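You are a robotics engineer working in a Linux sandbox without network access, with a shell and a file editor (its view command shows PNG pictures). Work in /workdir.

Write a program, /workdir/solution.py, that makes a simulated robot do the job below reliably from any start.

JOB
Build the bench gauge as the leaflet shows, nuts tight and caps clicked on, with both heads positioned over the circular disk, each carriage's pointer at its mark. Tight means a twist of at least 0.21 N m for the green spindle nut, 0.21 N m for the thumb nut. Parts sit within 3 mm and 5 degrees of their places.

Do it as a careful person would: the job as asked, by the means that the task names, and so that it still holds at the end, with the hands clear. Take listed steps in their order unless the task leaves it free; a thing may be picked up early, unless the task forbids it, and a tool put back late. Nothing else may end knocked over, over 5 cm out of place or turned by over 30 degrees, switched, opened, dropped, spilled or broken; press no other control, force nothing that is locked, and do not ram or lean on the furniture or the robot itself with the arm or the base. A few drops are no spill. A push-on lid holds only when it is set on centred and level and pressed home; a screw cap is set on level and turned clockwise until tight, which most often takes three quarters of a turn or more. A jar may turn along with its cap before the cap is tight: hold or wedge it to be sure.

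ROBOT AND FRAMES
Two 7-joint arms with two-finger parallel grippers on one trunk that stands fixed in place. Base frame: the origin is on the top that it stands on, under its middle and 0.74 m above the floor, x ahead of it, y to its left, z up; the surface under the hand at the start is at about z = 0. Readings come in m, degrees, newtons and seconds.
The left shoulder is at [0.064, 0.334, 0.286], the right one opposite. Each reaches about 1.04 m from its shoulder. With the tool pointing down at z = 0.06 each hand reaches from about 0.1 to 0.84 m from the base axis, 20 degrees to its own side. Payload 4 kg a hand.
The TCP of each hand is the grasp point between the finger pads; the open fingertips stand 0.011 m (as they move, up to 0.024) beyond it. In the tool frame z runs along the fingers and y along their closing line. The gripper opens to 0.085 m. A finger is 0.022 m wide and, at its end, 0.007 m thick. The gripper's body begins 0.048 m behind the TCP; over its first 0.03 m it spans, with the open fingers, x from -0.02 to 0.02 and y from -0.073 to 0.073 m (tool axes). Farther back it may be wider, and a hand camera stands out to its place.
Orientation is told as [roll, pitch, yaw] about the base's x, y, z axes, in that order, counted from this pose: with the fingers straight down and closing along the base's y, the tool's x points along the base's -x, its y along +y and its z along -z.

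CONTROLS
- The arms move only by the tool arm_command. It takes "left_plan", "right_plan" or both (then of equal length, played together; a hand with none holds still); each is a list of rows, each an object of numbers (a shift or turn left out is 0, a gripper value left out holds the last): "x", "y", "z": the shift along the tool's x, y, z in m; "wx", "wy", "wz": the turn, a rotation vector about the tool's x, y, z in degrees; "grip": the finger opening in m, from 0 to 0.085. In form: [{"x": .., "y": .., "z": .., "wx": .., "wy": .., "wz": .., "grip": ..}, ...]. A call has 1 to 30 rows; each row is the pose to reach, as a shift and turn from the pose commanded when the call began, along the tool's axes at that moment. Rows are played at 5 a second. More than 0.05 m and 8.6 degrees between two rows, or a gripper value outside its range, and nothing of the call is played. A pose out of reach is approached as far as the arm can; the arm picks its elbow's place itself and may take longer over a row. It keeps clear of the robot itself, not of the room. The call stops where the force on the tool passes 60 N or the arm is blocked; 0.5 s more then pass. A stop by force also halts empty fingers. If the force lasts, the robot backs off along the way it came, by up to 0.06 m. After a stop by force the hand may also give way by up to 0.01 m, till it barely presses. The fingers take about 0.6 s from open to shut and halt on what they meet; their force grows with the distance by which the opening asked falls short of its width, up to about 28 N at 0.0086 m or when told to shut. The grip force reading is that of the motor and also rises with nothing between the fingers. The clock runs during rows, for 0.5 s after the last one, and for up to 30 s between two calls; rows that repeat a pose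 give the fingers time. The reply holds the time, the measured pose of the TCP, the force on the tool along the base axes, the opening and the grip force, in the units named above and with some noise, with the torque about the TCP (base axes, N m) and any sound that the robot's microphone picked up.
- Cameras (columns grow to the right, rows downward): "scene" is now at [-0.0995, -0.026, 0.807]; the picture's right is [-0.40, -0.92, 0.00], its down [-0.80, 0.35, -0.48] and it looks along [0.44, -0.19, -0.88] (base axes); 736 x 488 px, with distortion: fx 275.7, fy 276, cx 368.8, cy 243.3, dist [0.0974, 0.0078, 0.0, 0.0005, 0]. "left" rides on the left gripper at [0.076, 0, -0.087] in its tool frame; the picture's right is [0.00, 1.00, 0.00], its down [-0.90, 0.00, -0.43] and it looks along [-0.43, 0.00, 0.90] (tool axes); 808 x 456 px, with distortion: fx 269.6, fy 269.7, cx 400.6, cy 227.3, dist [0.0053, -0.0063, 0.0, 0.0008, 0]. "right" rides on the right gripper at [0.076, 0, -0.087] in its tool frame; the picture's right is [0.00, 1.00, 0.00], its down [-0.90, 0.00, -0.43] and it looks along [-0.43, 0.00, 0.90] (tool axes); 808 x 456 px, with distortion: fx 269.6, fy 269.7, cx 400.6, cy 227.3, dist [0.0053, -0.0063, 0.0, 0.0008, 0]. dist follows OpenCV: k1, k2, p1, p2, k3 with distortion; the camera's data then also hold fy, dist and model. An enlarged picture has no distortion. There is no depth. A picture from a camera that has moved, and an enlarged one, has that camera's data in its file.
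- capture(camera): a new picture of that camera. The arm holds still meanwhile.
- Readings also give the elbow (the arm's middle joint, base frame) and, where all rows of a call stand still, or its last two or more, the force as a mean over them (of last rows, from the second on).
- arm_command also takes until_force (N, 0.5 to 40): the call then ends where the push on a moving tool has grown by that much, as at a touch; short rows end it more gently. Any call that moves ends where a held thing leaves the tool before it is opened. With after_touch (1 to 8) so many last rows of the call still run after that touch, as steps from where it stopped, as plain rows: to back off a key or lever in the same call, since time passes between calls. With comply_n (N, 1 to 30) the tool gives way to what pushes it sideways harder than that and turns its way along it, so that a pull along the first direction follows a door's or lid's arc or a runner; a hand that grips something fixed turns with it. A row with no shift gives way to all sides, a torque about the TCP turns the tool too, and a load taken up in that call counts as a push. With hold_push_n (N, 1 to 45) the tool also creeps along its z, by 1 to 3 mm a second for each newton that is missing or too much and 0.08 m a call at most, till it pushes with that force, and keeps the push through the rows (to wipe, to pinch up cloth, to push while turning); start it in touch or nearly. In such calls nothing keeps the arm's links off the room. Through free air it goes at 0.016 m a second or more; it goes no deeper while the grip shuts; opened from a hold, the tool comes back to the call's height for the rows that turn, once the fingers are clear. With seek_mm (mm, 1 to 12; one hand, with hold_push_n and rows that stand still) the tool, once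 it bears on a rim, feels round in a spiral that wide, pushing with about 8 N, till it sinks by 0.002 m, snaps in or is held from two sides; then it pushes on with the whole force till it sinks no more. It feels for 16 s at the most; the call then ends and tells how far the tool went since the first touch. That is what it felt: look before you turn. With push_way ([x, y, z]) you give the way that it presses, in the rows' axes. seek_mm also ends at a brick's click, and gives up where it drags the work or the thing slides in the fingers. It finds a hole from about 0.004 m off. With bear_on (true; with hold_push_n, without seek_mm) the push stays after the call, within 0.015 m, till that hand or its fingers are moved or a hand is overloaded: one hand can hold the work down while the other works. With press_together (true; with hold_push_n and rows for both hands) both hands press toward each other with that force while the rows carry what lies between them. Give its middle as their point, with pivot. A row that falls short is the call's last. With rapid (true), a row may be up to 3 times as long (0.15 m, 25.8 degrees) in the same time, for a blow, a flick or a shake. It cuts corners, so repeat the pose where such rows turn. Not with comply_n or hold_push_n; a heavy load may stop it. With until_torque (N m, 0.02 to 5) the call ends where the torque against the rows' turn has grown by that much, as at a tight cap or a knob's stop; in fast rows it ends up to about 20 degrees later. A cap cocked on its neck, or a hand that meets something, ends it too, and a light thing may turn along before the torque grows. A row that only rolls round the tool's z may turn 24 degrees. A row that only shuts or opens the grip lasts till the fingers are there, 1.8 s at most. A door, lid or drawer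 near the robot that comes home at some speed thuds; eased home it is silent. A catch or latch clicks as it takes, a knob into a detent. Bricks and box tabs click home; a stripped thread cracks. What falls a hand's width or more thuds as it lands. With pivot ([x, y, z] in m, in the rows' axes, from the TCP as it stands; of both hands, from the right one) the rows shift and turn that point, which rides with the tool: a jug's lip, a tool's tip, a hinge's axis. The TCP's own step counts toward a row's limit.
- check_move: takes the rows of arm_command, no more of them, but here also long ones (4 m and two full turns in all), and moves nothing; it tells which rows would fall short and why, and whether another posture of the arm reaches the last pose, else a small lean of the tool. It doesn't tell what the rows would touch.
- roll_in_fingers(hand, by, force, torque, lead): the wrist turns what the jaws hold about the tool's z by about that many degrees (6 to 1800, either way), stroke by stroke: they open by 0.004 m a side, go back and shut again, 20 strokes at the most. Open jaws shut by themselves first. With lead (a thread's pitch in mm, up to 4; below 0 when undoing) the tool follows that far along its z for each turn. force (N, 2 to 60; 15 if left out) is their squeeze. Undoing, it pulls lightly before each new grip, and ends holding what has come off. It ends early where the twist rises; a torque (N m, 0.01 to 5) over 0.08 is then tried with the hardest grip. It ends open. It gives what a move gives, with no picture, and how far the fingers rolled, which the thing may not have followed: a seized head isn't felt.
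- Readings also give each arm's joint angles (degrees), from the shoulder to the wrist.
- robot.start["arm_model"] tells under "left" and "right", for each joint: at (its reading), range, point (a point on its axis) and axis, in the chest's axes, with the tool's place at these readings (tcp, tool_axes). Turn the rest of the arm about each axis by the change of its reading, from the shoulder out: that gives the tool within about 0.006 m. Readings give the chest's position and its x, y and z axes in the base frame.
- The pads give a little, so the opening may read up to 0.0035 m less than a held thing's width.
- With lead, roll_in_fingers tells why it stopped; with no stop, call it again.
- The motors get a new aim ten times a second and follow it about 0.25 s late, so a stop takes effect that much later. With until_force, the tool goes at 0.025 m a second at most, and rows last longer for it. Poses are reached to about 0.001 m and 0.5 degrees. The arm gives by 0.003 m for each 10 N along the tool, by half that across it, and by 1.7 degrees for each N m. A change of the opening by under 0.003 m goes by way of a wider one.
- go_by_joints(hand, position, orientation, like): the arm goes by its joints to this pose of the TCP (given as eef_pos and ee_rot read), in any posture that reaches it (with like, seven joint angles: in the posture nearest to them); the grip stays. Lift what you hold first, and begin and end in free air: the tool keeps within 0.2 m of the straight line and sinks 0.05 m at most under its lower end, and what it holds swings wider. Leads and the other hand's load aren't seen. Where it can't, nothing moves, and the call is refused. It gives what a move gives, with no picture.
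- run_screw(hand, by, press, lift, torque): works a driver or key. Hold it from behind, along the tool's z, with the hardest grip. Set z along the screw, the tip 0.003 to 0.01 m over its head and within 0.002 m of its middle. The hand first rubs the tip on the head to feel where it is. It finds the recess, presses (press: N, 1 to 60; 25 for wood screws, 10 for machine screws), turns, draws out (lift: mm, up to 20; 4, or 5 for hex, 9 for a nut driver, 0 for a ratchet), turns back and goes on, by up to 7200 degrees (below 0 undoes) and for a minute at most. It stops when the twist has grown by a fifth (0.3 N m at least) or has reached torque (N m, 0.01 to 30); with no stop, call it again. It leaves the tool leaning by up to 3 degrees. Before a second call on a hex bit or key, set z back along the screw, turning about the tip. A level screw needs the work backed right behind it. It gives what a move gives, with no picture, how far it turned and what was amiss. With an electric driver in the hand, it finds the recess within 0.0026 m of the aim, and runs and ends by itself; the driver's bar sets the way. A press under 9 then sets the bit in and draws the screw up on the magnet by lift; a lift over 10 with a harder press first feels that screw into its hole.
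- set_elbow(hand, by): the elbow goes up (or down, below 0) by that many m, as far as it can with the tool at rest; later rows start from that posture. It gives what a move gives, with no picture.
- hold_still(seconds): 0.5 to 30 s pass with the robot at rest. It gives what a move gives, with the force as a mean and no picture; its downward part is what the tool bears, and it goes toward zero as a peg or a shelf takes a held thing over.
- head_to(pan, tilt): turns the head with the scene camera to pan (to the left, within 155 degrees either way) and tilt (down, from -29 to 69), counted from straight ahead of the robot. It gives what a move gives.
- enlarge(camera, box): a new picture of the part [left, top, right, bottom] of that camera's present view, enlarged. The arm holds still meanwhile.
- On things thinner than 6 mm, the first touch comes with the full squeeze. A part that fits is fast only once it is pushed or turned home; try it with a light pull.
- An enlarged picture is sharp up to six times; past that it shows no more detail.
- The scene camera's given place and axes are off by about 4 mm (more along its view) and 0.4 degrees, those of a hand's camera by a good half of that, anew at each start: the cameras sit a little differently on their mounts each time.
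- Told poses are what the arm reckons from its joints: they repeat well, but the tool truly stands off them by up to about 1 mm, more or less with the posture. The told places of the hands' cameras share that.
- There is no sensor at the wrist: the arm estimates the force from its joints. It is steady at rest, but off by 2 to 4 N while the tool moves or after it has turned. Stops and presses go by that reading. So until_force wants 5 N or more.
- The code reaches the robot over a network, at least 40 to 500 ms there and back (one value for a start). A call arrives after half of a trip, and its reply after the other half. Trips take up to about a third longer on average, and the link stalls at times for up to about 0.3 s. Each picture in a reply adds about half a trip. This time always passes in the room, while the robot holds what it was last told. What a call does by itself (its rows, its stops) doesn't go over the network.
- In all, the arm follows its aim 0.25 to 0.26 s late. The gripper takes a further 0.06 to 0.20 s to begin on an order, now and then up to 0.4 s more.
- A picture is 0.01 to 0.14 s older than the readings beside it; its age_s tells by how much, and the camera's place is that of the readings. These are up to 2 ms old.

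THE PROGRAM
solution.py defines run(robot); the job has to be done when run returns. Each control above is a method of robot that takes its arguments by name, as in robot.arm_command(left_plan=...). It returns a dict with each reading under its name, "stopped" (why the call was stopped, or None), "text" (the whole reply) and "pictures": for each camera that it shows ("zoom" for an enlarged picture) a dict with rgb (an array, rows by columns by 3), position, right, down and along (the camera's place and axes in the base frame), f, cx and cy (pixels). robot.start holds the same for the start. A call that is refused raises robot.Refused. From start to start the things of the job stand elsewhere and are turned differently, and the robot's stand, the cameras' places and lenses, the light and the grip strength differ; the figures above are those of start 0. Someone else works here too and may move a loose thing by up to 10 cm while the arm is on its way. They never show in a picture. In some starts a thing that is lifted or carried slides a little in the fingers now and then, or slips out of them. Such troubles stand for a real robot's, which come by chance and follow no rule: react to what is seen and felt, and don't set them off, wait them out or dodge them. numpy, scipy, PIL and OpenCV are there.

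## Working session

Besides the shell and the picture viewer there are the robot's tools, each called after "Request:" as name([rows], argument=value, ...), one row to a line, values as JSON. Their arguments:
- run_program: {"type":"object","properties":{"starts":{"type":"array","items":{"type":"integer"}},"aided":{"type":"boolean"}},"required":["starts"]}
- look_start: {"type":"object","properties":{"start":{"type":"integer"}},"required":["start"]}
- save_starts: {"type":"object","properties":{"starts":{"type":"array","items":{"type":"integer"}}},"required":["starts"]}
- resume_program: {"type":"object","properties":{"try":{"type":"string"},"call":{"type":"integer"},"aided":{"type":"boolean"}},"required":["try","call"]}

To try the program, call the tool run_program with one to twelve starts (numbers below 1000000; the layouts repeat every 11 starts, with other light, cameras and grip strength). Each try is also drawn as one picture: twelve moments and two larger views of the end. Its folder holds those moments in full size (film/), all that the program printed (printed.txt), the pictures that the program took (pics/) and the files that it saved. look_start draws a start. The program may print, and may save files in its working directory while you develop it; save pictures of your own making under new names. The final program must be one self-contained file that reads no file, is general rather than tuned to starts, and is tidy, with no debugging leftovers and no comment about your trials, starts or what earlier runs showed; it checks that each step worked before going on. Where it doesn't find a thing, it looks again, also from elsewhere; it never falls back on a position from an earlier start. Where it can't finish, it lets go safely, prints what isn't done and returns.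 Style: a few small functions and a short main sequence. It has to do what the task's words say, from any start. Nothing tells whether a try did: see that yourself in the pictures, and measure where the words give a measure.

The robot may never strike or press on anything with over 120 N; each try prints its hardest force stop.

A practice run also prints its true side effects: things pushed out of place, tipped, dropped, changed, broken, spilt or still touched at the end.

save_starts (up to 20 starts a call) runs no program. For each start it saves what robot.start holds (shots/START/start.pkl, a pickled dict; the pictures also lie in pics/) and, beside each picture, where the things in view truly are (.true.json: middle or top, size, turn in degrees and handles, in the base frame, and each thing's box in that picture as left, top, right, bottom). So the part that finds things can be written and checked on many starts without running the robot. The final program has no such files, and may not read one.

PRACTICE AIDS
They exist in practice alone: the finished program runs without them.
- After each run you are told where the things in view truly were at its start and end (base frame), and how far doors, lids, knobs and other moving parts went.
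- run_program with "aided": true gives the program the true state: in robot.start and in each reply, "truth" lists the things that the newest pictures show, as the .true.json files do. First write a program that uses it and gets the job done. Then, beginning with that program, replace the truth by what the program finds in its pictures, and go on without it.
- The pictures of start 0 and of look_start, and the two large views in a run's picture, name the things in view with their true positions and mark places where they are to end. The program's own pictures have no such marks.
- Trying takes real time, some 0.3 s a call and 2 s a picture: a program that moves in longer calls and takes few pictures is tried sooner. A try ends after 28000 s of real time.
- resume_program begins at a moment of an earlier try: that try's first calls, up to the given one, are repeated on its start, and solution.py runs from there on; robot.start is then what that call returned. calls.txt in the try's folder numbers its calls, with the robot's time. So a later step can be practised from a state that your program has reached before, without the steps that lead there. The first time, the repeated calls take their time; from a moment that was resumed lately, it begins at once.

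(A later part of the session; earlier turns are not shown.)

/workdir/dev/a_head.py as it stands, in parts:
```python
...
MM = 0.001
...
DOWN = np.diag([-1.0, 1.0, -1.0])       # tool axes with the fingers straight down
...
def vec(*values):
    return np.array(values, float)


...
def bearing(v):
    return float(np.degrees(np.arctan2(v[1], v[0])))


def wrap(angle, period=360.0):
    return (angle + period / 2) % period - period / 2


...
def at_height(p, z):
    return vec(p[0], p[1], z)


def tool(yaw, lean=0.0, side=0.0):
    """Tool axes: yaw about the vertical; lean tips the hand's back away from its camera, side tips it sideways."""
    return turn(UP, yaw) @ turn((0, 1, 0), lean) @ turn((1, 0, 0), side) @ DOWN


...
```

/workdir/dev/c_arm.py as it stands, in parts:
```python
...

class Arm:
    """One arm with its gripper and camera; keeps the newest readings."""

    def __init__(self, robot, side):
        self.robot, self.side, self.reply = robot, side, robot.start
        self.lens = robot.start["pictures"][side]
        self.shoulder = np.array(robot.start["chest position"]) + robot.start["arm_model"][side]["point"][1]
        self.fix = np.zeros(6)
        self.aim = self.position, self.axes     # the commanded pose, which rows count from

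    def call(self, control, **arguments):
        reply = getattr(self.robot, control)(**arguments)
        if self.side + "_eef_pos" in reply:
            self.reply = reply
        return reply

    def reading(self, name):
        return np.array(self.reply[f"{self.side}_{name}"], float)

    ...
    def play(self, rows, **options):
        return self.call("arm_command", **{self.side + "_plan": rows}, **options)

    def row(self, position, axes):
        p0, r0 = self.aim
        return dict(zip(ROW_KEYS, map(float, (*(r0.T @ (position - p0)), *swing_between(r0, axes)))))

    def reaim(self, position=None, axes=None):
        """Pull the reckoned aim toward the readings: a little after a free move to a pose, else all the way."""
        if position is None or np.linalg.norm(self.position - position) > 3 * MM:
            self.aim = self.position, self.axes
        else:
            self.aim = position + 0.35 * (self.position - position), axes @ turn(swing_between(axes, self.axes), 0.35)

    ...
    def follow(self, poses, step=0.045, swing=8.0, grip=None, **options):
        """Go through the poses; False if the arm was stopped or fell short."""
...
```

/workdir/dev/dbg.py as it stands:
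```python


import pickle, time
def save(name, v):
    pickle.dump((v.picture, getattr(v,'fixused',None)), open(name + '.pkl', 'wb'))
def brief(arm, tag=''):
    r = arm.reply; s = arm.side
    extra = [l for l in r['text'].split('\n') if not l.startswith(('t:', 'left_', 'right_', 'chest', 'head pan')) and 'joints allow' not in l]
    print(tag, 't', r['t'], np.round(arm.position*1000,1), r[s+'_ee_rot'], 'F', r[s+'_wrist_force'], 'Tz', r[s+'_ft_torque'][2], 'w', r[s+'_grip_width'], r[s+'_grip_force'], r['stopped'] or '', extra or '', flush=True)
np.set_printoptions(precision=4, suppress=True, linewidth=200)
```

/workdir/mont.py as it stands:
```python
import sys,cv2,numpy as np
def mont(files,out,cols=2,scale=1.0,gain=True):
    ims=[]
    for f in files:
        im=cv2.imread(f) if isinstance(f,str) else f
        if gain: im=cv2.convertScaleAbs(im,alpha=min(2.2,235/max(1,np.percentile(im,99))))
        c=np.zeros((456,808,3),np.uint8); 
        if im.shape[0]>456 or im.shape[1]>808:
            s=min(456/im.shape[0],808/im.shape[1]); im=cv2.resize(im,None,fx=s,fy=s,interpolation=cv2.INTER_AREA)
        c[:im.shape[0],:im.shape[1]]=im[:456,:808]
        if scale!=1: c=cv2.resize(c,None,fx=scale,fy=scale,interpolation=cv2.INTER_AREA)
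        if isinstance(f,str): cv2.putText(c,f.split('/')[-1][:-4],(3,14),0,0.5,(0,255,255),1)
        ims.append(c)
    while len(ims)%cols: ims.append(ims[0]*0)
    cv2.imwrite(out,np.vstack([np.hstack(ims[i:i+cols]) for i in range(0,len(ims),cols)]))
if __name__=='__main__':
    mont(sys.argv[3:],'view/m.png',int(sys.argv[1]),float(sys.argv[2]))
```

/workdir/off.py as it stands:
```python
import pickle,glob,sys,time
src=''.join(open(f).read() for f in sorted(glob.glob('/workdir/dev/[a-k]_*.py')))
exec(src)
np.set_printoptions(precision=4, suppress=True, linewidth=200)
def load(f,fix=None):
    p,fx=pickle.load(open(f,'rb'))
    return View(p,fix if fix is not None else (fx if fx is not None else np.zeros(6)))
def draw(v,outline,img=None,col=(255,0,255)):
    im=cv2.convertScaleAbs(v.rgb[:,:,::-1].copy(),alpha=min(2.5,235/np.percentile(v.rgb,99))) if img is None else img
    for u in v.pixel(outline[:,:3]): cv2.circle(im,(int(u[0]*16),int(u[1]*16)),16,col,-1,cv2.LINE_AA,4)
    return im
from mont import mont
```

```bash
cd /workdir; cut -c1-330 runs/012*/printed.txt
```

```text
car t 351.2 [270.3 -35.2 167. ] [-0.1, 0.0, 179.9] F [-1.2, -1.3, 0.9] Tz 0.13 w 0.0499 27.7  
slid t 353.7 [ 270.3 -128.3  166.8] [-0.3, -0.2, 180.0] F [-0.1, 5.4, 0.0] Tz -0.06 w 0.0499 28.2  
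car t 363.4 [ 268.8 -299.7  167.3] [-0.2, 0.0, -179.8] F [-0.1, 0.9, -0.2] Tz 0.21 w 0.0499 28.1  
slid t 365.7 [ 268.8 -211.4  167.1] [0.0, -0.2, -180.0] F [-1.6, -4.9, 1.8] Tz 0.13 w 0.0499 28.0  
PICK head bracket 0.71 [0.1191 0.6934 0.    ] 320.7
gripped t 389.4 [ 253.2 -648.3   25. ] [0.1, 0.0, 140.6] F [-0.8, -1.3, 0.5] Tz 0.07 w 0.036 28.1  
off [-0.0584  0.     25.0001]
lifted t 390.1 [ 253.2 -648.3   65.3] [-0.3, 0.2, 140.6] F [-0.2, -1.4, -1.0] Tz 0.02 w 0.036 28.0  
140.65449679704568 320.6544967970457
hover t 394.8 [ 282.3 -209.1  204.4] [0.0, 0.1, 179.9] F [0.1, -0.9, 0.1] Tz 0.16 w 0.036 27.8  
err [-0.1584  0.4    -0.6001]
down t 397.1 [ 282.9 -209.9  179.1] [0.1, 0.0, 179.9] F [0.0, -0.5, 0.1] Tz 0.06 w 0.036 27.4 True ['']
  foot z 154.09993953667703 seat 155.0
PICK thumb nut 0.57 [-0.0661  0.0511  0.    ] 0.0
gripped t 408.8 [453.5 232.9  28.2] [0.1, 0.0, 179.8] F [0.0, 0.6, -1.7] Tz 0.02 w 0.0293 27.6  
off [-0.5667  0.     28.1997]
lifted t 409.6 [453.3 232.8  68.1] [0.1, 0.0, 179.8] F [1.6, 1.2, -4.8] Tz -0.06 w 0.0293 28.1  
TRAVEL FAILED t 412.4 [378.3  70.6 270. ] [-0.3, 0.4, -147.0] F [0.5, 0.7, -1.5] Tz -0.04 w 0.0 22.1 stopped in row 10 (left hand): the held thing left the tool; the commanded pose is now the measured one ['heard: thud', 'stopped in row 10 (left hand): the held thing left the tool; the commanded pose is now the measured one']
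hover t 417.2 [360.1  23.4 261.4] [0.8, -0.1, -136.6] F [-1.0, 0.3, -0.8] Tz 0.14 w 0.0 21.9  ['left hand out of reach, approached as far as the arm can: row 1 (row 1: joint 1 at its end (1 is at the shoulder); short by 0.043 m and 7.0 degrees)']
err [111.4    233.0333  51.2003]
down t 418.0 [360.3  22.2 262.4] [1.3, 0.1, -136.1] F [0.1, -1.0, -0.3] Tz -0.01 w 0.0 21.8  ['']
  foot z 234.2003032333576 seat 167.0
fwd t 423.0 [360.3  22.5 261.6] [-0.7, -1.1, -20.7] F [1.9, -1.3, -2.4] Tz -0.23 w 0.0 21.3  
back t 429.7 [360.8  23.4 261.8] [0.9, -1.3, -85.4] F [0.3, 0.5, -0.4] Tz -0.08 w 0.0101 0.0  ['left hand out of reach, approached as far as the arm can: row 14 (row 14: joint 1, 7 at its end (1 is at the shoulder); short by 0.001 m and 15.0 degrees)']
fwd t 435.5 [360.6  23.9 261. ] [-1.2, -1.1, -20.7] F [0.4, -1.8, -0.3] Tz -0.23 w 0.0101 0.0  
back t 441.7 [360.6  25.  260.8] [0.5, -1.8, -82.7] F [0.0, -0.3, -0.7] Tz -0.19 w 0.0101 0.0  ['left hand out of reach, approached as far as the arm can: row 14 (row 14: joint 1, 7 at its end (1 is at the shoulder); short by 0.001 m and 12.0 degrees)']
fwd t 444.7 [360.1  24.6 261.1] [1.8, 0.6, 179.8] F [0.3, 1.1, 0.5] Tz 0.19 w 0.0101 0.1 stopped in row 5 (left hand): the torque grew by the amount asked; the commanded pose is now the measured one ['stopped in row 5 (left hand): the torque grew by the amount asked; the commanded pose is now the measured one']
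roll t 447.1 [360.1  24.5 261.1] [1.3, 0.8, 179.9] F [-0.1, 1.0, 0.8] Tz 0.18 w 0.0 22.7 the jaws are shut, and hold nothing ['fingers rolled: 0.0', 'strokes: 0', 'stopped: the jaws are shut, and hold nothing']
roll t 449.1 [360.1  24.6 261.1] [1.4, 0.8, 179.9] F [-0.2, 0.7, 0.6] Tz 0.16 w 0.0 22.3 the jaws are shut, and hold nothing ['fingers rolled: 0.0', 'strokes: 0', 'stopped: the jaws are shut, and hold nothing']
roll t 451.2 [360.1  24.6 261.1] [1.4, 0.8, 179.9] F [-0.3, 0.4, 0.6] Tz 0.16 w 0.0 22.6 the jaws are shut, and hold nothing ['fingers rolled: 0.0', 'strokes: 0', 'stopped: the jaws are shut, and hold nothing']
roll t 453.2 [360.1  24.6 261.1] [1.4, 0.8, 179.9] F [-0.3, 0.3, 0.7] Tz 0.16 w 0.0 22.7 the jaws are shut, and hold nothing ['fingers rolled: 0.0', 'strokes: 0', 'stopped: the jaws are shut, and hold nothing']
roll t 455.3 [360.1  24.6 261.1] [1.4, 0.8, 179.9] F [-0.4, 0.3, 0.6] Tz 0.17 w 0.0 22.6 the jaws are shut, and hold nothing ['fingers rolled: 0.0', 'strokes: 0', 'stopped: the jaws are shut, and hold nothing']
PICK small arm head 0.51 [-0.768   0.5024  0.    ] 0.0
gripped t 465.7 [227.4 143.7  98.3] [-0.2, -0.1, -179.9] F [1.4, 1.1, 1.6] Tz 0.09 w 0.0319 27.4  
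off [ 0.0049  0.     98.3023]
lifted t 466.5 [227.  143.8 137.7] [0.1, 0.2, -179.9] F [0.5, 0.7, 0.0] Tz -0.01 w 0.0319 27.9  
hover t 476.2 [ 325.  -210.8  270.4] [0.1, 0.0, -180.0] F [1.8, 0.2, -1.1] Tz 0.01 w 0.0317 27.8  
err [ 0.3049 -0.6     0.0977]
down t 480.5 [ 324.8 -209.9  203. ] [-0.2, 0.1, -179.9] F [-1.1, 1.7, 2.1] Tz 0.24 w 0.0317 28.1  ['']
  foot z 104.69765587831606 seat 107.0
TRAVEL FAILED t 487.2 [ 392.8 -249.5  283.8] [0.2, -0.1, 180.0] F [-0.5, 0.2, 1.2] Tz 0.22 w 0.0523 0.1  ['left hand out of reach, approached as far as the arm can: row 3 (row 3: joint 4 at its end (1 is at the shoulder); short by 0.073 m and 0.0 degrees)']
PICK lamp cap 0.66 [-0.7622 -0.349   0.    ] 0.0
gripped t 492.9 [ 453.4 -286.3   31.2] [-0.1, 0.1, 179.9] F [-1.6, 0.2, 0.3] Tz 0.23 w 0.0216 27.5  
off [-0.2166  0.     31.1995]
lifted t 494.0 [ 452.8 -285.6   70.3] [0.1, 0.2, 179.9] F [-1.5, -0.8, -0.1] Tz 0.17 w 0.0216 27.8  
TRAVEL FAILED t 495.3 [ 452.  -284.2   89.6] [0.3, 0.3, 179.9] F [-1.3, -0.1, 0.7] Tz 0.09 w 0.0216 27.8  ['left hand out of reach, approached as far as the arm can: row 1 (row 1: joint 4 at its end (1 is at the shoulder); short by 0.02 m and 0.0 degrees)']
hover t 500.3 [ 325.2 -210.1  252.6] [0.2, -0.1, 180.0] F [0.3, 0.1, -0.1] Tz 0.12 w 0.0216 27.4  
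err [ 0.2834  0.1    -0.5995]
down t 502.1 [ 325.8 -210.5  234. ] [0.2, 0.0, -180.0] F [-1.3, 0.1, 3.0] Tz 0.01 w 0.0216 27.8  ['']
  foot z 202.80046409418884 seat 204.0
push t 503.3 [ 326.4 -210.8  233.2] [0.5, 0.4, -179.9] F [-2.3, 1.0, 13.0] Tz 0.04 w 0.0216 27.8  
push t 504.4 [ 328.4 -210.3  227.8] [0.5, 0.7, -180.0] F [0.2, -1.4, 18.6] Tz 0.1 w 0.0216 27.6  ['heard: snap']
unload t 505.6 [ 328.5 -210.2  227.7] [0.5, 0.6, -179.9] F [0.0, -1.5, 16.5] Tz 0.12 w 0.0216 28.1  
241.0495364665985
```

```bash
cd /workdir; ls runs/012_start0/*.pkl | xargs -n1 basename | tr '\n' ' '; python3 - <<'E'
exec(open('off.py').read())
d='runs/012_start0/'
fs=[d+n+'.pkl' for n in ('car0','car1','car2','02_held','br','06_held','head','08_held','cap')]
mont([load(f).rgb[:,:,::-1] for f in fs],'view/m.png',3,0.7)
E
```

```text
01_racket.pkl 02_held.pkl 03_mb nut.pkl 04_held.pkl 05_m head.pkl 06_held.pkl 07_mp cap.pkl 08_held.pkl br.pkl cap.pkl car0.pkl car1.pkl car2.pkl car3.pkl car4.pkl head.pkl 
```

View /workdir/view/m.png

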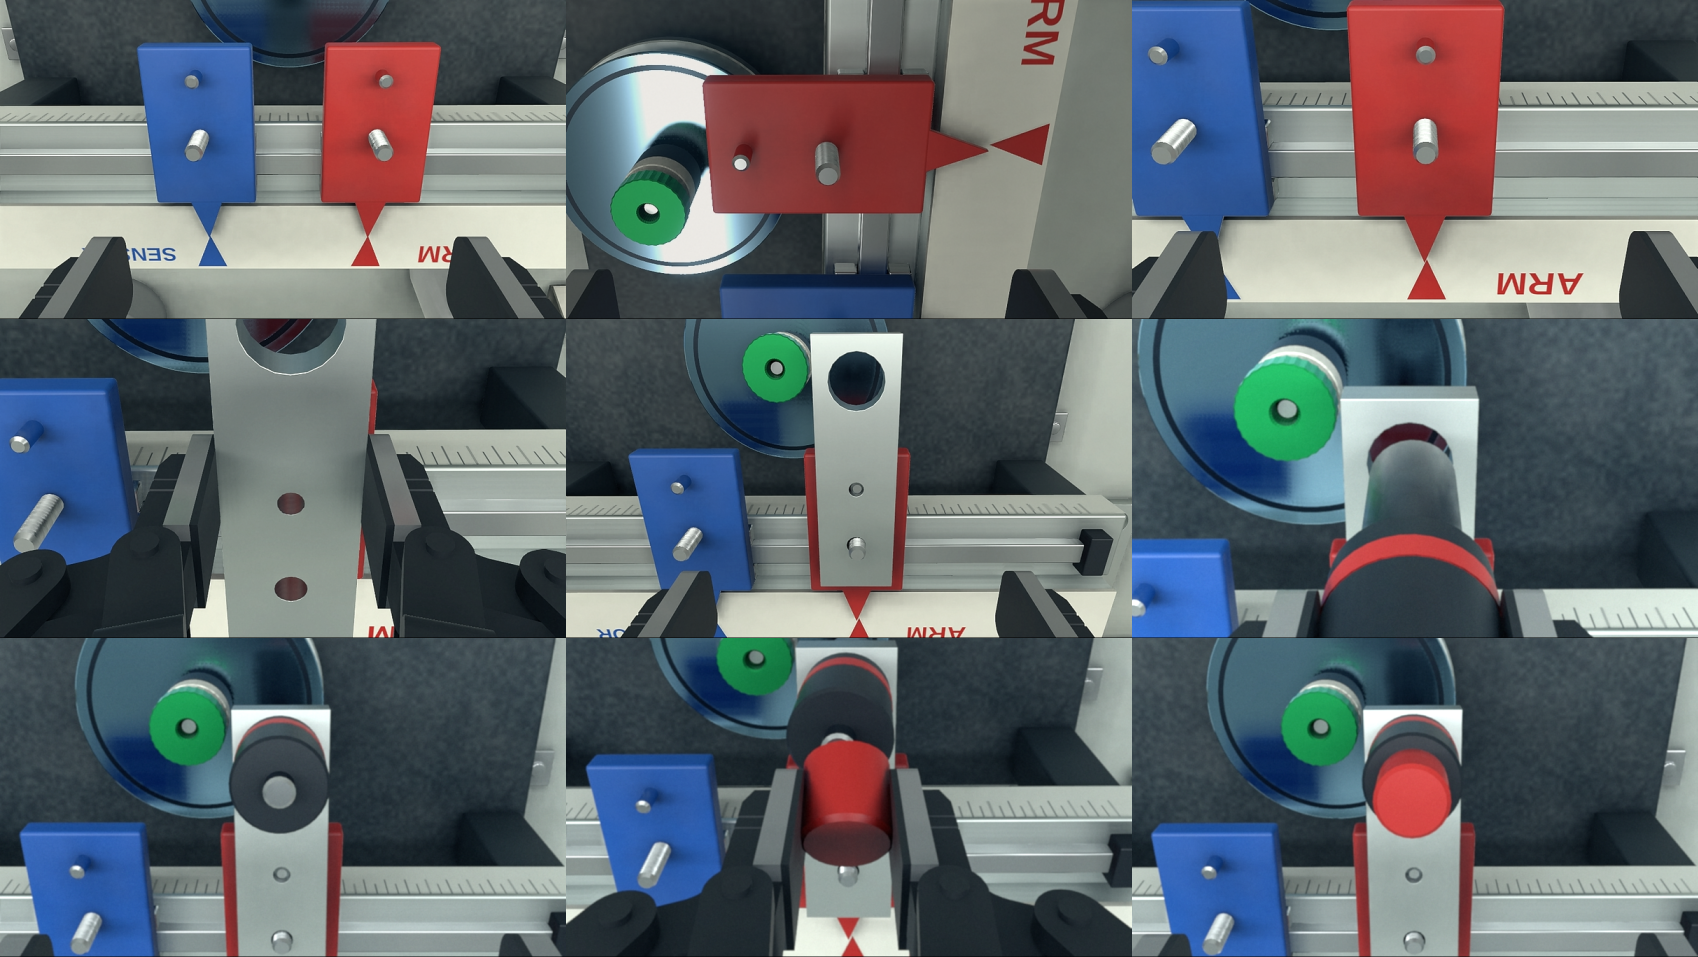

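View /workdir/runs/012_start0/film.png

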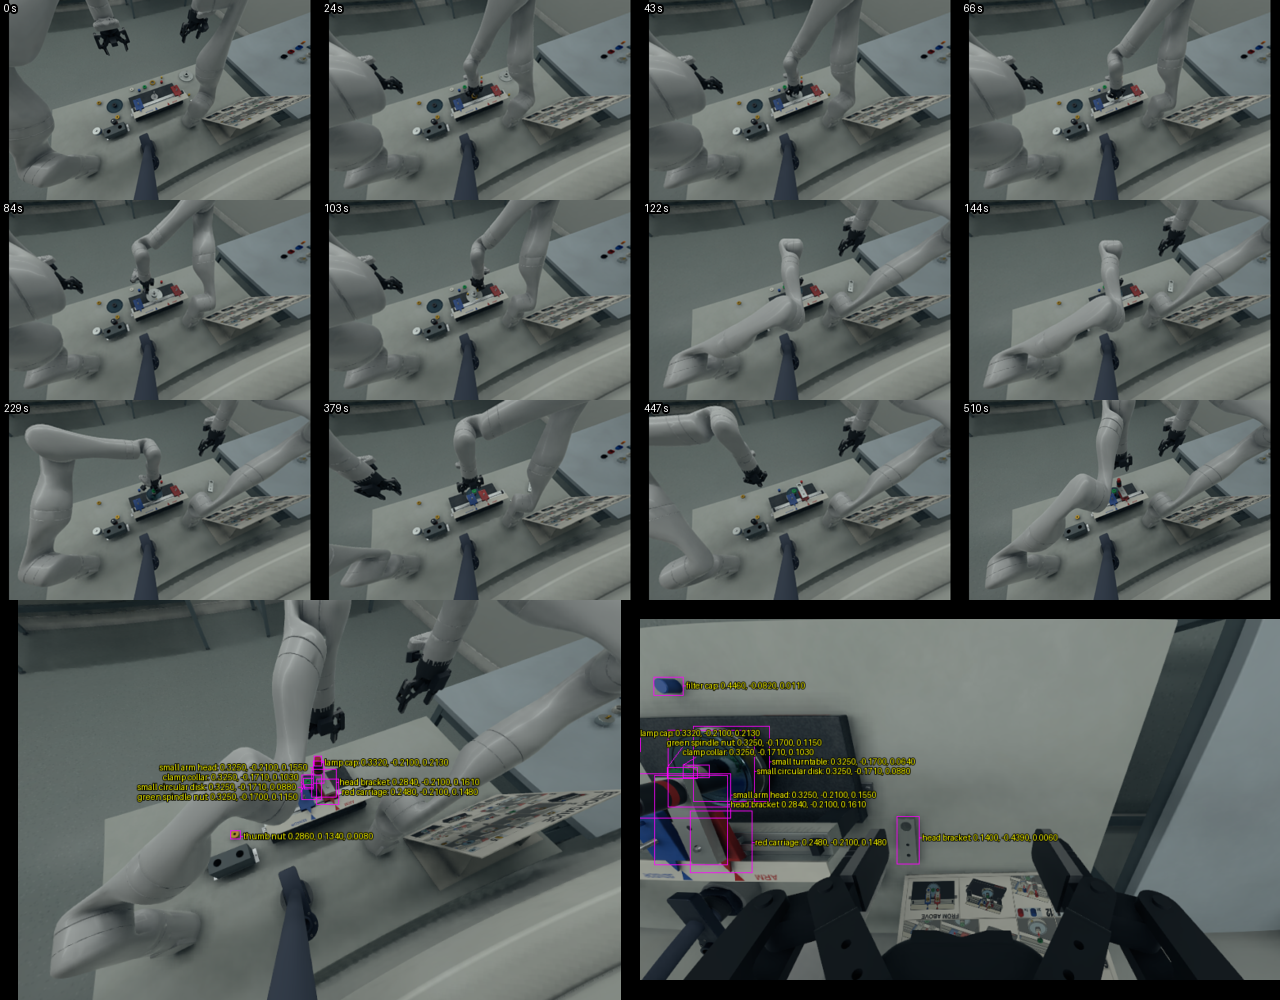

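```bash
cd /workdir
python3 - <<'E'
s=open('dev/c_arm.py').read()
s=s.replace('''class Arm:''','''class Chain:
    """The joints of one arm, to tell postures beforehand."""

    def __init__(self, model, chest):
        self.at, self.limits = np.array(model["at"]), np.array(model["range"]).T
        self.points, self.directions = np.array(model["point"]) + chest, np.array(model["axis"])
        self.tcp, self.tool_axes = np.array(model["tcp"]) + chest, np.array(model["tool_axes"]).T

    def forward(self, angles):
        """The TCP, the tool's axes, and each joint's place and direction."""
        spins = Rotation.from_rotvec(self.directions * np.radians(angles - self.at)[:, None]).as_matrix()
        axes, shift, places, directions = np.eye(3), np.zeros(3), [], []
        for point, direction, spin in zip(self.points, self.directions, spins):
            places.append(axes @ point + shift)
            directions.append(axes @ direction)
            axes, shift = axes @ spin, shift + axes @ (point - spin @ point)
        return axes @ self.tcp + shift, axes @ self.tool_axes, np.array(places), np.array(directions)

    def posture(self, position, axes, margin=6.0):
        """Joint angles for a pose with the elbow up, or None if that brings a joint near its end."""
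        wrist = position - 0.31 * axes[:, 2] - self.points[1]
        if not 0.255 < np.linalg.norm(wrist) < 0.715:
            return None
        angles = vec(self.directions[0, 2] * bearing(wrist), 25, 0, 95, 0, 60, 0)
        free = [0, 1, 3, 4, 5, 6]
        for _ in range(25):
            tcp, now, places, directions = self.forward(angles)
            error = np.r_[position - tcp, 0.2 * Rotation.from_matrix(axes @ now.T).as_rotvec()]
            if np.linalg.norm(error) < 0.3 * MM:
                angles = wrap(angles)
                return angles if np.all((angles > self.limits[0] + margin) & (angles < self.limits[1] - margin)) else None
            jacobian = np.c_[np.cross(directions, tcp - places), 0.2 * directions][free].T
            step = np.degrees(np.linalg.solve(jacobian.T @ jacobian + 1e-5 * np.eye(6), jacobian.T @ error))
            angles[free] += step * min(1, 40 / np.abs(step).max())
        return None


class Arm:''')
s=s.replace('''        self.shoulder = np.array(robot.start["chest position"]) + robot.start["arm_model"][side]["point"][1]
''','''        self.chain = Chain(robot.start["arm_model"][side], np.array(robot.start["chest position"]))
        self.shoulder = self.chain.points[1]
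''')
open('dev/c_arm.py','w').write(s)
E
python3 - <<'E'
exec(open('off.py').read())
d=pickle.load(open('shots/0/start.pkl','rb'))
for side in('left','right'):
    c=Chain(d['arm_model'][side],np.array(d['chest position']))
    print(c.forward(c.at)[:2])
    for p,R in [((.324,-.17,.1),tool(180)),((.324,-.17,.1),tool(90)),((.324,-.17,.1),tool(0)),((.138,-.385,.03),tool(270,-35)),((.138,-.385,.03),tool(90,35)),((.138,-.385,.03),tool(90,-35))]:
        t=time.time(); print(side,p,c.posture(vec(*p),R),round(time.time()-t,3))
E
cat dev/a_head.py dev/b_view.py dev/c_arm.py dev/dbg.py > solution.py; cat >> solution.py <<'E'
def J(A,tag): print(tag,A.reply['t'],A.position,A.reading('joint angles'),A.reading('elbow')[2],A.reply['stopped'] or '',[l[:150] for l in A.reply['text'].split('\n') if 'reach' in l])
def gbj(A,p,R):
    q=A.chain.posture(p,R); print('like',q)
    try: A.call('go_by_joints',hand=A.side,position=list(map(float,p)),orientation=list(map(float,Rotation.from_matrix(R@DOWN).as_euler('xyz',degrees=True))),like=list(map(float,q)))
    except Exception as e: print('refused',e)
    A.reaim(); J(A,'gbj')
def run(robot):
    L,R=Arm(robot,'left'),Arm(robot,'right')
    gbj(L,vec(0.35,0.3,0.33),tool(180))
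    gbj(R,vec(0.45,-0.5,0.3),tool(160))
    for tag,p,Rr in [('down',(.45,-.5,.06),tool(160)),('up',(.45,-.5,.25),tool(160)),('S',(.324,-.17,.25),tool(180)),('y90',(.324,-.17,.25),tool(90)),('y180',(.324,-.17,.25),tool(180)),('y270',(.324,-.17,.25),tool(270)),('y350',(.324,-.17,.25),tool(350)),('y270',(.324,-.17,.25),tool(270)),('y180',(.324,-.17,.25),tool(180)),('far',(.3,-.65,.25),tool(130))]:
        R.follow([(vec(*p),Rr)]); J(R,tag)
    for p,Rr in [((.138,-.40,.03),tool(90,35)),((.138,-.40,.03),tool(90,45)),((.14,-.439,.03),tool(179,25)),((.14,-.439,.03),tool(179,35))]:
        h=vec(*p)-0.1*Rr[:,2]; gbj(R,at_height(h,0.3),Rr)
        print(R.call('check_move',right_plan=[R.row(h,Rr),R.row(vec(*p),Rr)])['text'])
    gbj(R,vec(0.35,-0.6,0.33),tool(130))
    gbj(L,vec(0.324,-0.17,0.3),tool(180))
    for tag,p,Rr in [('y90',(.324,-.17,.25),tool(90)),('y0',(.324,-.17,.25),tool(0)),('y90',(.324,-.17,.25),tool(90)),('y180',(.324,-.17,.25),tool(180)),('y260',(.324,-.17,.25),tool(260)),('y180',(.324,-.17,.25),tool(180))]:
        L.follow([(vec(*p),Rr)]); J(L,tag)
    for w in (-150,150):
        L.play([{'wz':w*i/7} for i in range(1,8)][::1]); L.reaim(); J(L,'roll')
E
```

```text
(array([ 0.4589, -0.0304,  0.3919]), array([[-1.    , -0.0001,  0.0005],
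       [-0.0001,  1.    , -0.0002],
       [-0.0005, -0.0002, -1.    ]]))
left (0.324, -0.17, 0.1) [ 62.0147  45.6914   0.      77.1304  -0.0061  57.1782 -62.0188] 0.001
left (0.324, -0.17, 0.1) [62.0174 45.7004  0.     77.1137 -0.0061 57.1864 27.9786] 0.001
left (0.324, -0.17, 0.1) [ 62.0225  45.6951   0.      77.1233  -0.0062  57.1818 117.9736] 0.001
left (0.138, -0.385, 0.03) [  81.6062   54.9878    0.       85.9576  -47.9673    6.4713 -125.3277] 0.001
left (0.138, -0.385, 0.03) [ 81.6043  54.9919   0.      85.932  -47.825    6.4891  54.5288] 0.001
left (0.138, -0.385, 0.03) None 0.0
(array([ 0.4289, -0.4573,  0.3661]), array([[-1.    , -0.0009,  0.0005],
       [-0.0009,  1.    , -0.001 ],
       [-0.0005, -0.001 , -1.    ]]))
right (0.324, -0.17, 0.1) [ 30.9619  20.6285   0.     128.6843  -0.0019  30.6936 -30.9667] 0.001
right (0.324, -0.17, 0.1) [  30.9737   20.6236    0.      128.7008   -0.004    30.6821 -120.976 ] 0.001
right (0.324, -0.17, 0.1) [ 30.9857  20.6311   0.     128.6825  -0.0014  30.693  149.0089] 0.001
right (0.138, -0.385, 0.03) None 0.0
right (0.138, -0.385, 0.03) None 0.0
right (0.138, -0.385, 0.03) None 0.0
```

Request:
run_program(starts=[0])

```text
start 0: the program ran to its end; ended at 73 s after 30 calls; force stops 0; side effects: none; picture: runs/013_start0/film.png
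truly, at the start (base frame, m): brass spacer ring middle [0.482, -0.213, 0.005], turned 149.0 degrees; small turntable middle [0.433, -0.516, 0.014], turned -126.0 degrees; disk rest middle [0.25, -0.442, 0.009], turned 99.0 degrees; disk rest middle [0.502, -0.308, 0.009], turned -5.0 degrees; disk rest middle [0.276, -0.391, 0.009], turned 25.0 degrees; small circular disk middle [0.389, 0.133, 0.01], turned 87.0 degrees; clamp collar middle [0.482, -0.028, 0.005], turned -81.0 degrees; small arm head middle [0.228, 0.144, 0.055], turned -18.0 degrees; head bracket middle [0.253, -0.649, 0.006], turned 51.0 degrees; small sensor head middle [0.212, 0.248, 0.049], turned 138.0 degrees; green spindle nut middle [0.463, -0.134, 0.008], turned -65.0 degrees; thumb nut middle [0.286, 0.134, 0.008], turned 56.0 degrees; lamp cap middle [0.454, -0.286, 0.011], turned -76.0 degrees; thumb nut middle [0.453, 0.233, 0.008], turned -12.0 degrees; filter cap middle [0.446, -0.082, 0.011], turned -32.0 degrees; red carriage middle [0.248, -0.305, 0.148], slid to 0.0 (shut 0.0, open 0.105)
truly, at the end (base frame, m): brass spacer ring middle [0.482, -0.213, 0.005], turned 149.0 degrees; small turntable middle [0.433, -0.516, 0.014], turned -126.0 degrees; disk rest middle [0.25, -0.442, 0.009], turned 99.0 degrees; disk rest middle [0.502, -0.308, 0.009], turned -5.0 degrees; disk rest middle [0.276, -0.391, 0.009], turned 25.0 degrees; small circular disk middle [0.389, 0.133, 0.01], turned 87.0 degrees; clamp collar middle [0.482, -0.028, 0.005], turned -81.0 degrees; head bracket middle [0.14, -0.439, 0.006], turned 89.0 degrees; small arm head middle [0.228, 0.144, 0.055], turned -18.0 degrees; head bracket middle [0.253, -0.649, 0.006], turned 51.0 degrees; small sensor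 head middle [0.212, 0.248, 0.049], turned 138.0 degrees; green spindle nut middle [0.463, -0.134, 0.008], turned -65.0 degrees; thumb nut middle [0.286, 0.134, 0.008], turned 56.0 degrees; lamp cap middle [0.454, -0.286, 0.011], turned -76.0 degrees; thumb nut middle [0.453, 0.233, 0.008], turned -12.0 degrees; filter cap middle [0.446, -0.082, 0.011], turned -32.0 degrees
truly, parts that move: red carriage slides from 0 (shut) to 105 (open) mm: 0 at the start, 0 to 0 on the way, 0 at the end; blue carriage slides from 0 (shut) to 105 (open) mm: 0 at the start, 0 to 0 on the way, 0 at the end
: joint 4 at its end (1 is at the shoulder); short by 0.174 m and 25.0 degrees; no clear posture reaches the last pose from here)
like [  70.1205   -2.625     0.      129.2337   13.9998   96.4446 -164.0635]
refused it found no way there; nothing moved
gbj 44.5 [ 0.3013 -0.6495  0.2514] [-36.4  15.7  21.3  99.6  -6.   65.5   9.5] 0.6902  []
right hand would fall short: row 1, 2 (row 1: joint 4 at its end (1 is at the shoulder); short by 0.206 m and 32.0 degrees; no clear posture reaches the last pose from here)
like [-131.8402  -22.1426    0.      129.8127  -18.6506   89.3307  133.8634]
refused it found no way there; nothing moved
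gbj 44.5 [ 0.3013 -0.6495  0.2514] [-36.4  15.7  21.3  99.6  -6.   65.5   9.5] 0.6902  []
right hand would fall short: row 1, 2 (row 1: joint 4 at its end (1 is at the shoulder); short by 0.114 m and 20.0 degrees; no clear posture reaches the last pose from here; it does with the tool turned by [27.0, -1.0, 13.0] degrees about the base axes)
like [-146.2459  -12.8026    0.      129.8454  -19.107    92.6915  149.4426]
refused it found no way there; nothing moved
gbj 44.5 [ 0.3013 -0.6495  0.2514] [-36.4  15.7  21.3  99.6  -6.   65.5   9.5] 0.6902  []
right hand would fall short: row 1, 2 (row 1: joint 4 at its end (1 is at the shoulder); short by 0.139 m and 25.0 degrees; no clear posture reaches the last pose from here; it does with the tool turned by [25.0, 0.0, 17.0] degrees about the base axes)
like [-43.1562  11.9678   0.      88.6926  -0.0024  79.3441  -6.8512]
gbj 47.2 [ 0.3495 -0.6     0.329 ] [-42.1  11.8   1.6  89.   -0.6  79.1  -6.2] 0.698  []
like [ 62.0153  36.6475   0.      55.9265  -0.0056  87.4251 -62.0208]
gbj 50.8 [ 0.3238 -0.1703  0.3002] [ 62.3  36.8   0.3  55.5   0.   87.8 -62.1] 0.623  []
y90 53.7 [ 0.3241 -0.17    0.2498] [ 52.3  39.2 -19.9  62.9  12.5  79.8  19.9] 0.6129  []
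y0 56.8 [ 0.3242 -0.1695  0.2493] [ 43.7  42.9 -40.1  62.8  26.4  82.4 100.9] 0.5971  []
y90 59.7 [ 0.324  -0.1705  0.2506] [ 52.6  39.2 -19.5  62.8  12.4  79.8  19.7] 0.613  []
y180 62.7 [ 0.324  -0.1702  0.2504] [ 62.6  37.7   1.   63.1  -0.5  79.4 -61.7] 0.619  []
y260 65.4 [ 0.3236 -0.1698  0.2499] [  71.3   37.8   18.9   64.2  -12.    79.6 -133.9] 0.6169  []
y180 68.0 [ 0.3244 -0.1698  0.2498] [ 62.2  37.7   0.4  63.1  -0.3  79.3 -61.6] 0.6189  []
roll 70.7 [ 0.3238 -0.17    0.2492] [  94.1   59.4   90.7   65.3  -61.8  102.6 -175.6] 0.4941  []
roll 73.3 [ 0.3246 -0.1697  0.2498] [ 48.9  40.4 -27.5  62.6  17.6  80.7 -73.3] 0.608  []
```

```bash
cd /workdir; cut -c1-330 runs/013*/printed.txt
```

```text
like [  5.609   -2.1243   0.     104.4338  -0.006   77.6911  -5.6156]
gbj 8.0 [0.3494 0.3001 0.3302] [ 14.1  -2.6   8.3 104.8   0.1  77.6  -5.7] 0.7061  []
like [-23.7382  16.7461   0.      87.9169  -0.0024  75.3402   3.7309]
gbj 16.3 [ 0.45   -0.5     0.3001] [-22.   16.7   2.4  87.9  -0.7  75.4   4.6] 0.689  []
down 18.0 [ 0.4497 -0.5005  0.0595] [-23.5  35.8   0.5 109.2  -0.6  35.1   4.5] 0.6269  []
up 19.6 [ 0.45   -0.4996  0.2505] [-23.   18.7   1.   94.5  -0.4  66.6   4.2] 0.684  []
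S 22.5 [ 0.3256 -0.1699  0.2499] [ 11.3   5.3 -21.4 112.7   2.4  62.4 -34.1] 0.705  []
y90 26.4 [ 0.324  -0.1696  0.2499] [  17.4    4.7  -14.6  113.1    1.3   62.3 -122.6] 0.7049  []
y180 29.4 [ 0.324  -0.1696  0.2503] [ 12.3   5.  -20.3 113.    2.   62.3 -33.5] 0.705  []
y270 32.4 [ 0.3241 -0.1698  0.2498] [  6.5   5.5 -26.5 112.7   2.7  62.4  55.9] 0.7053  []
y350 35.2 [ 0.3238 -0.1695  0.2498] [  0.7   6.  -33.  112.6   3.6  62.4 134.8] 0.705  []
y270 38.0 [ 0.3242 -0.1701  0.2498] [  7.1   5.2 -25.7 112.9   2.6  62.2  55.7] 0.7051  []
y180 41.0 [ 0.324  -0.1698  0.2495] [ 13.3   4.9 -18.7 113.1   1.4  62.2 -32.6] 0.7051  []
far 44.5 [ 0.3013 -0.6495  0.2514] [-36.4  15.7  21.3  99.6  -6.   65.5   9.5] 0.6902  []
like [  64.2753  -13.4951    0.      130.27     14.4758   95.3053 -157.1042]
refused it found no way there; nothing moved
gbj 44.5 [ 0.3013 -0.6495  0.2514] [-36.4  15.7  21.3  99.6  -6.   65.5   9.5] 0.6902  []
right hand would fall short: row 1, 2 (row 1: joint 4 at its end (1 is at the shoulder); short by 0.174 m and 25.0 degrees; no clear posture reaches the last pose from here)
like [  70.1205   -2.625     0.      129.2337   13.9998   96.4446 -164.0635]
refused it found no way there; nothing moved
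gbj 44.5 [ 0.3013 -0.6495  0.2514] [-36.4  15.7  21.3  99.6  -6.   65.5   9.5] 0.6902  []
right hand would fall short: row 1, 2 (row 1: joint 4 at its end (1 is at the shoulder); short by 0.206 m and 32.0 degrees; no clear posture reaches the last pose from here)
like [-131.8402  -22.1426    0.      129.8127  -18.6506   89.3307  133.8634]
refused it found no way there; nothing moved
gbj 44.5 [ 0.3013 -0.6495  0.2514] [-36.4  15.7  21.3  99.6  -6.   65.5   9.5] 0.6902  []
right hand would fall short: row 1, 2 (row 1: joint 4 at its end (1 is at the shoulder); short by 0.114 m and 20.0 degrees; no clear posture reaches the last pose from here; it does with the tool turned by [27.0, -1.0, 13.0] degrees about the base axes)
like [-146.2459  -12.8026    0.      129.8454  -19.107    92.6915  149.4426]
refused it found no way there; nothing moved
gbj 44.5 [ 0.3013 -0.6495  0.2514] [-36.4  15.7  21.3  99.6  -6.   65.5   9.5] 0.6902  []
right hand would fall short: row 1, 2 (row 1: joint 4 at its end (1 is at the shoulder); short by 0.139 m and 25.0 degrees; no clear posture reaches the last pose from here; it does with the tool turned by [25.0, 0.0, 17.0] degrees about the base axes)
like [-43.1562  11.9678   0.      88.6926  -0.0024  79.3441  -6.8512]
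gbj 47.2 [ 0.3495 -0.6     0.329 ] [-42.1  11.8   1.6  89.   -0.6  79.1  -6.2] 0.698  []
like [ 62.0153  36.6475   0.      55.9265  -0.0056  87.4251 -62.0208]
gbj 50.8 [ 0.3238 -0.1703  0.3002] [ 62.3  36.8   0.3  55.5   0.   87.8 -62.1] 0.623  []
y90 53.7 [ 0.3241 -0.17    0.2498] [ 52.3  39.2 -19.9  62.9  12.5  79.8  19.9] 0.6129  []
y0 56.8 [ 0.3242 -0.1695  0.2493] [ 43.7  42.9 -40.1  62.8  26.4  82.4 100.9] 0.5971  []
y90 59.7 [ 0.324  -0.1705  0.2506] [ 52.6  39.2 -19.5  62.8  12.4  79.8  19.7] 0.613  []
y180 62.7 [ 0.324  -0.1702  0.2504] [ 62.6  37.7   1.   63.1  -0.5  79.4 -61.7] 0.619  []
y260 65.4 [ 0.3236 -0.1698  0.2499] [  71.3   37.8   18.9   64.2  -12.    79.6 -133.9] 0.6169  []
y180 68.0 [ 0.3244 -0.1698  0.2498] [ 62.2  37.7   0.4  63.1  -0.3  79.3 -61.6] 0.6189  []
roll 70.7 [ 0.3238 -0.17    0.2492] [  94.1   59.4   90.7   65.3  -61.8  102.6 -175.6] 0.4941  []
roll 73.3 [ 0.3246 -0.1697  0.2498] [ 48.9  40.4 -27.5  62.6  17.6  80.7 -73.3] 0.608  []
```

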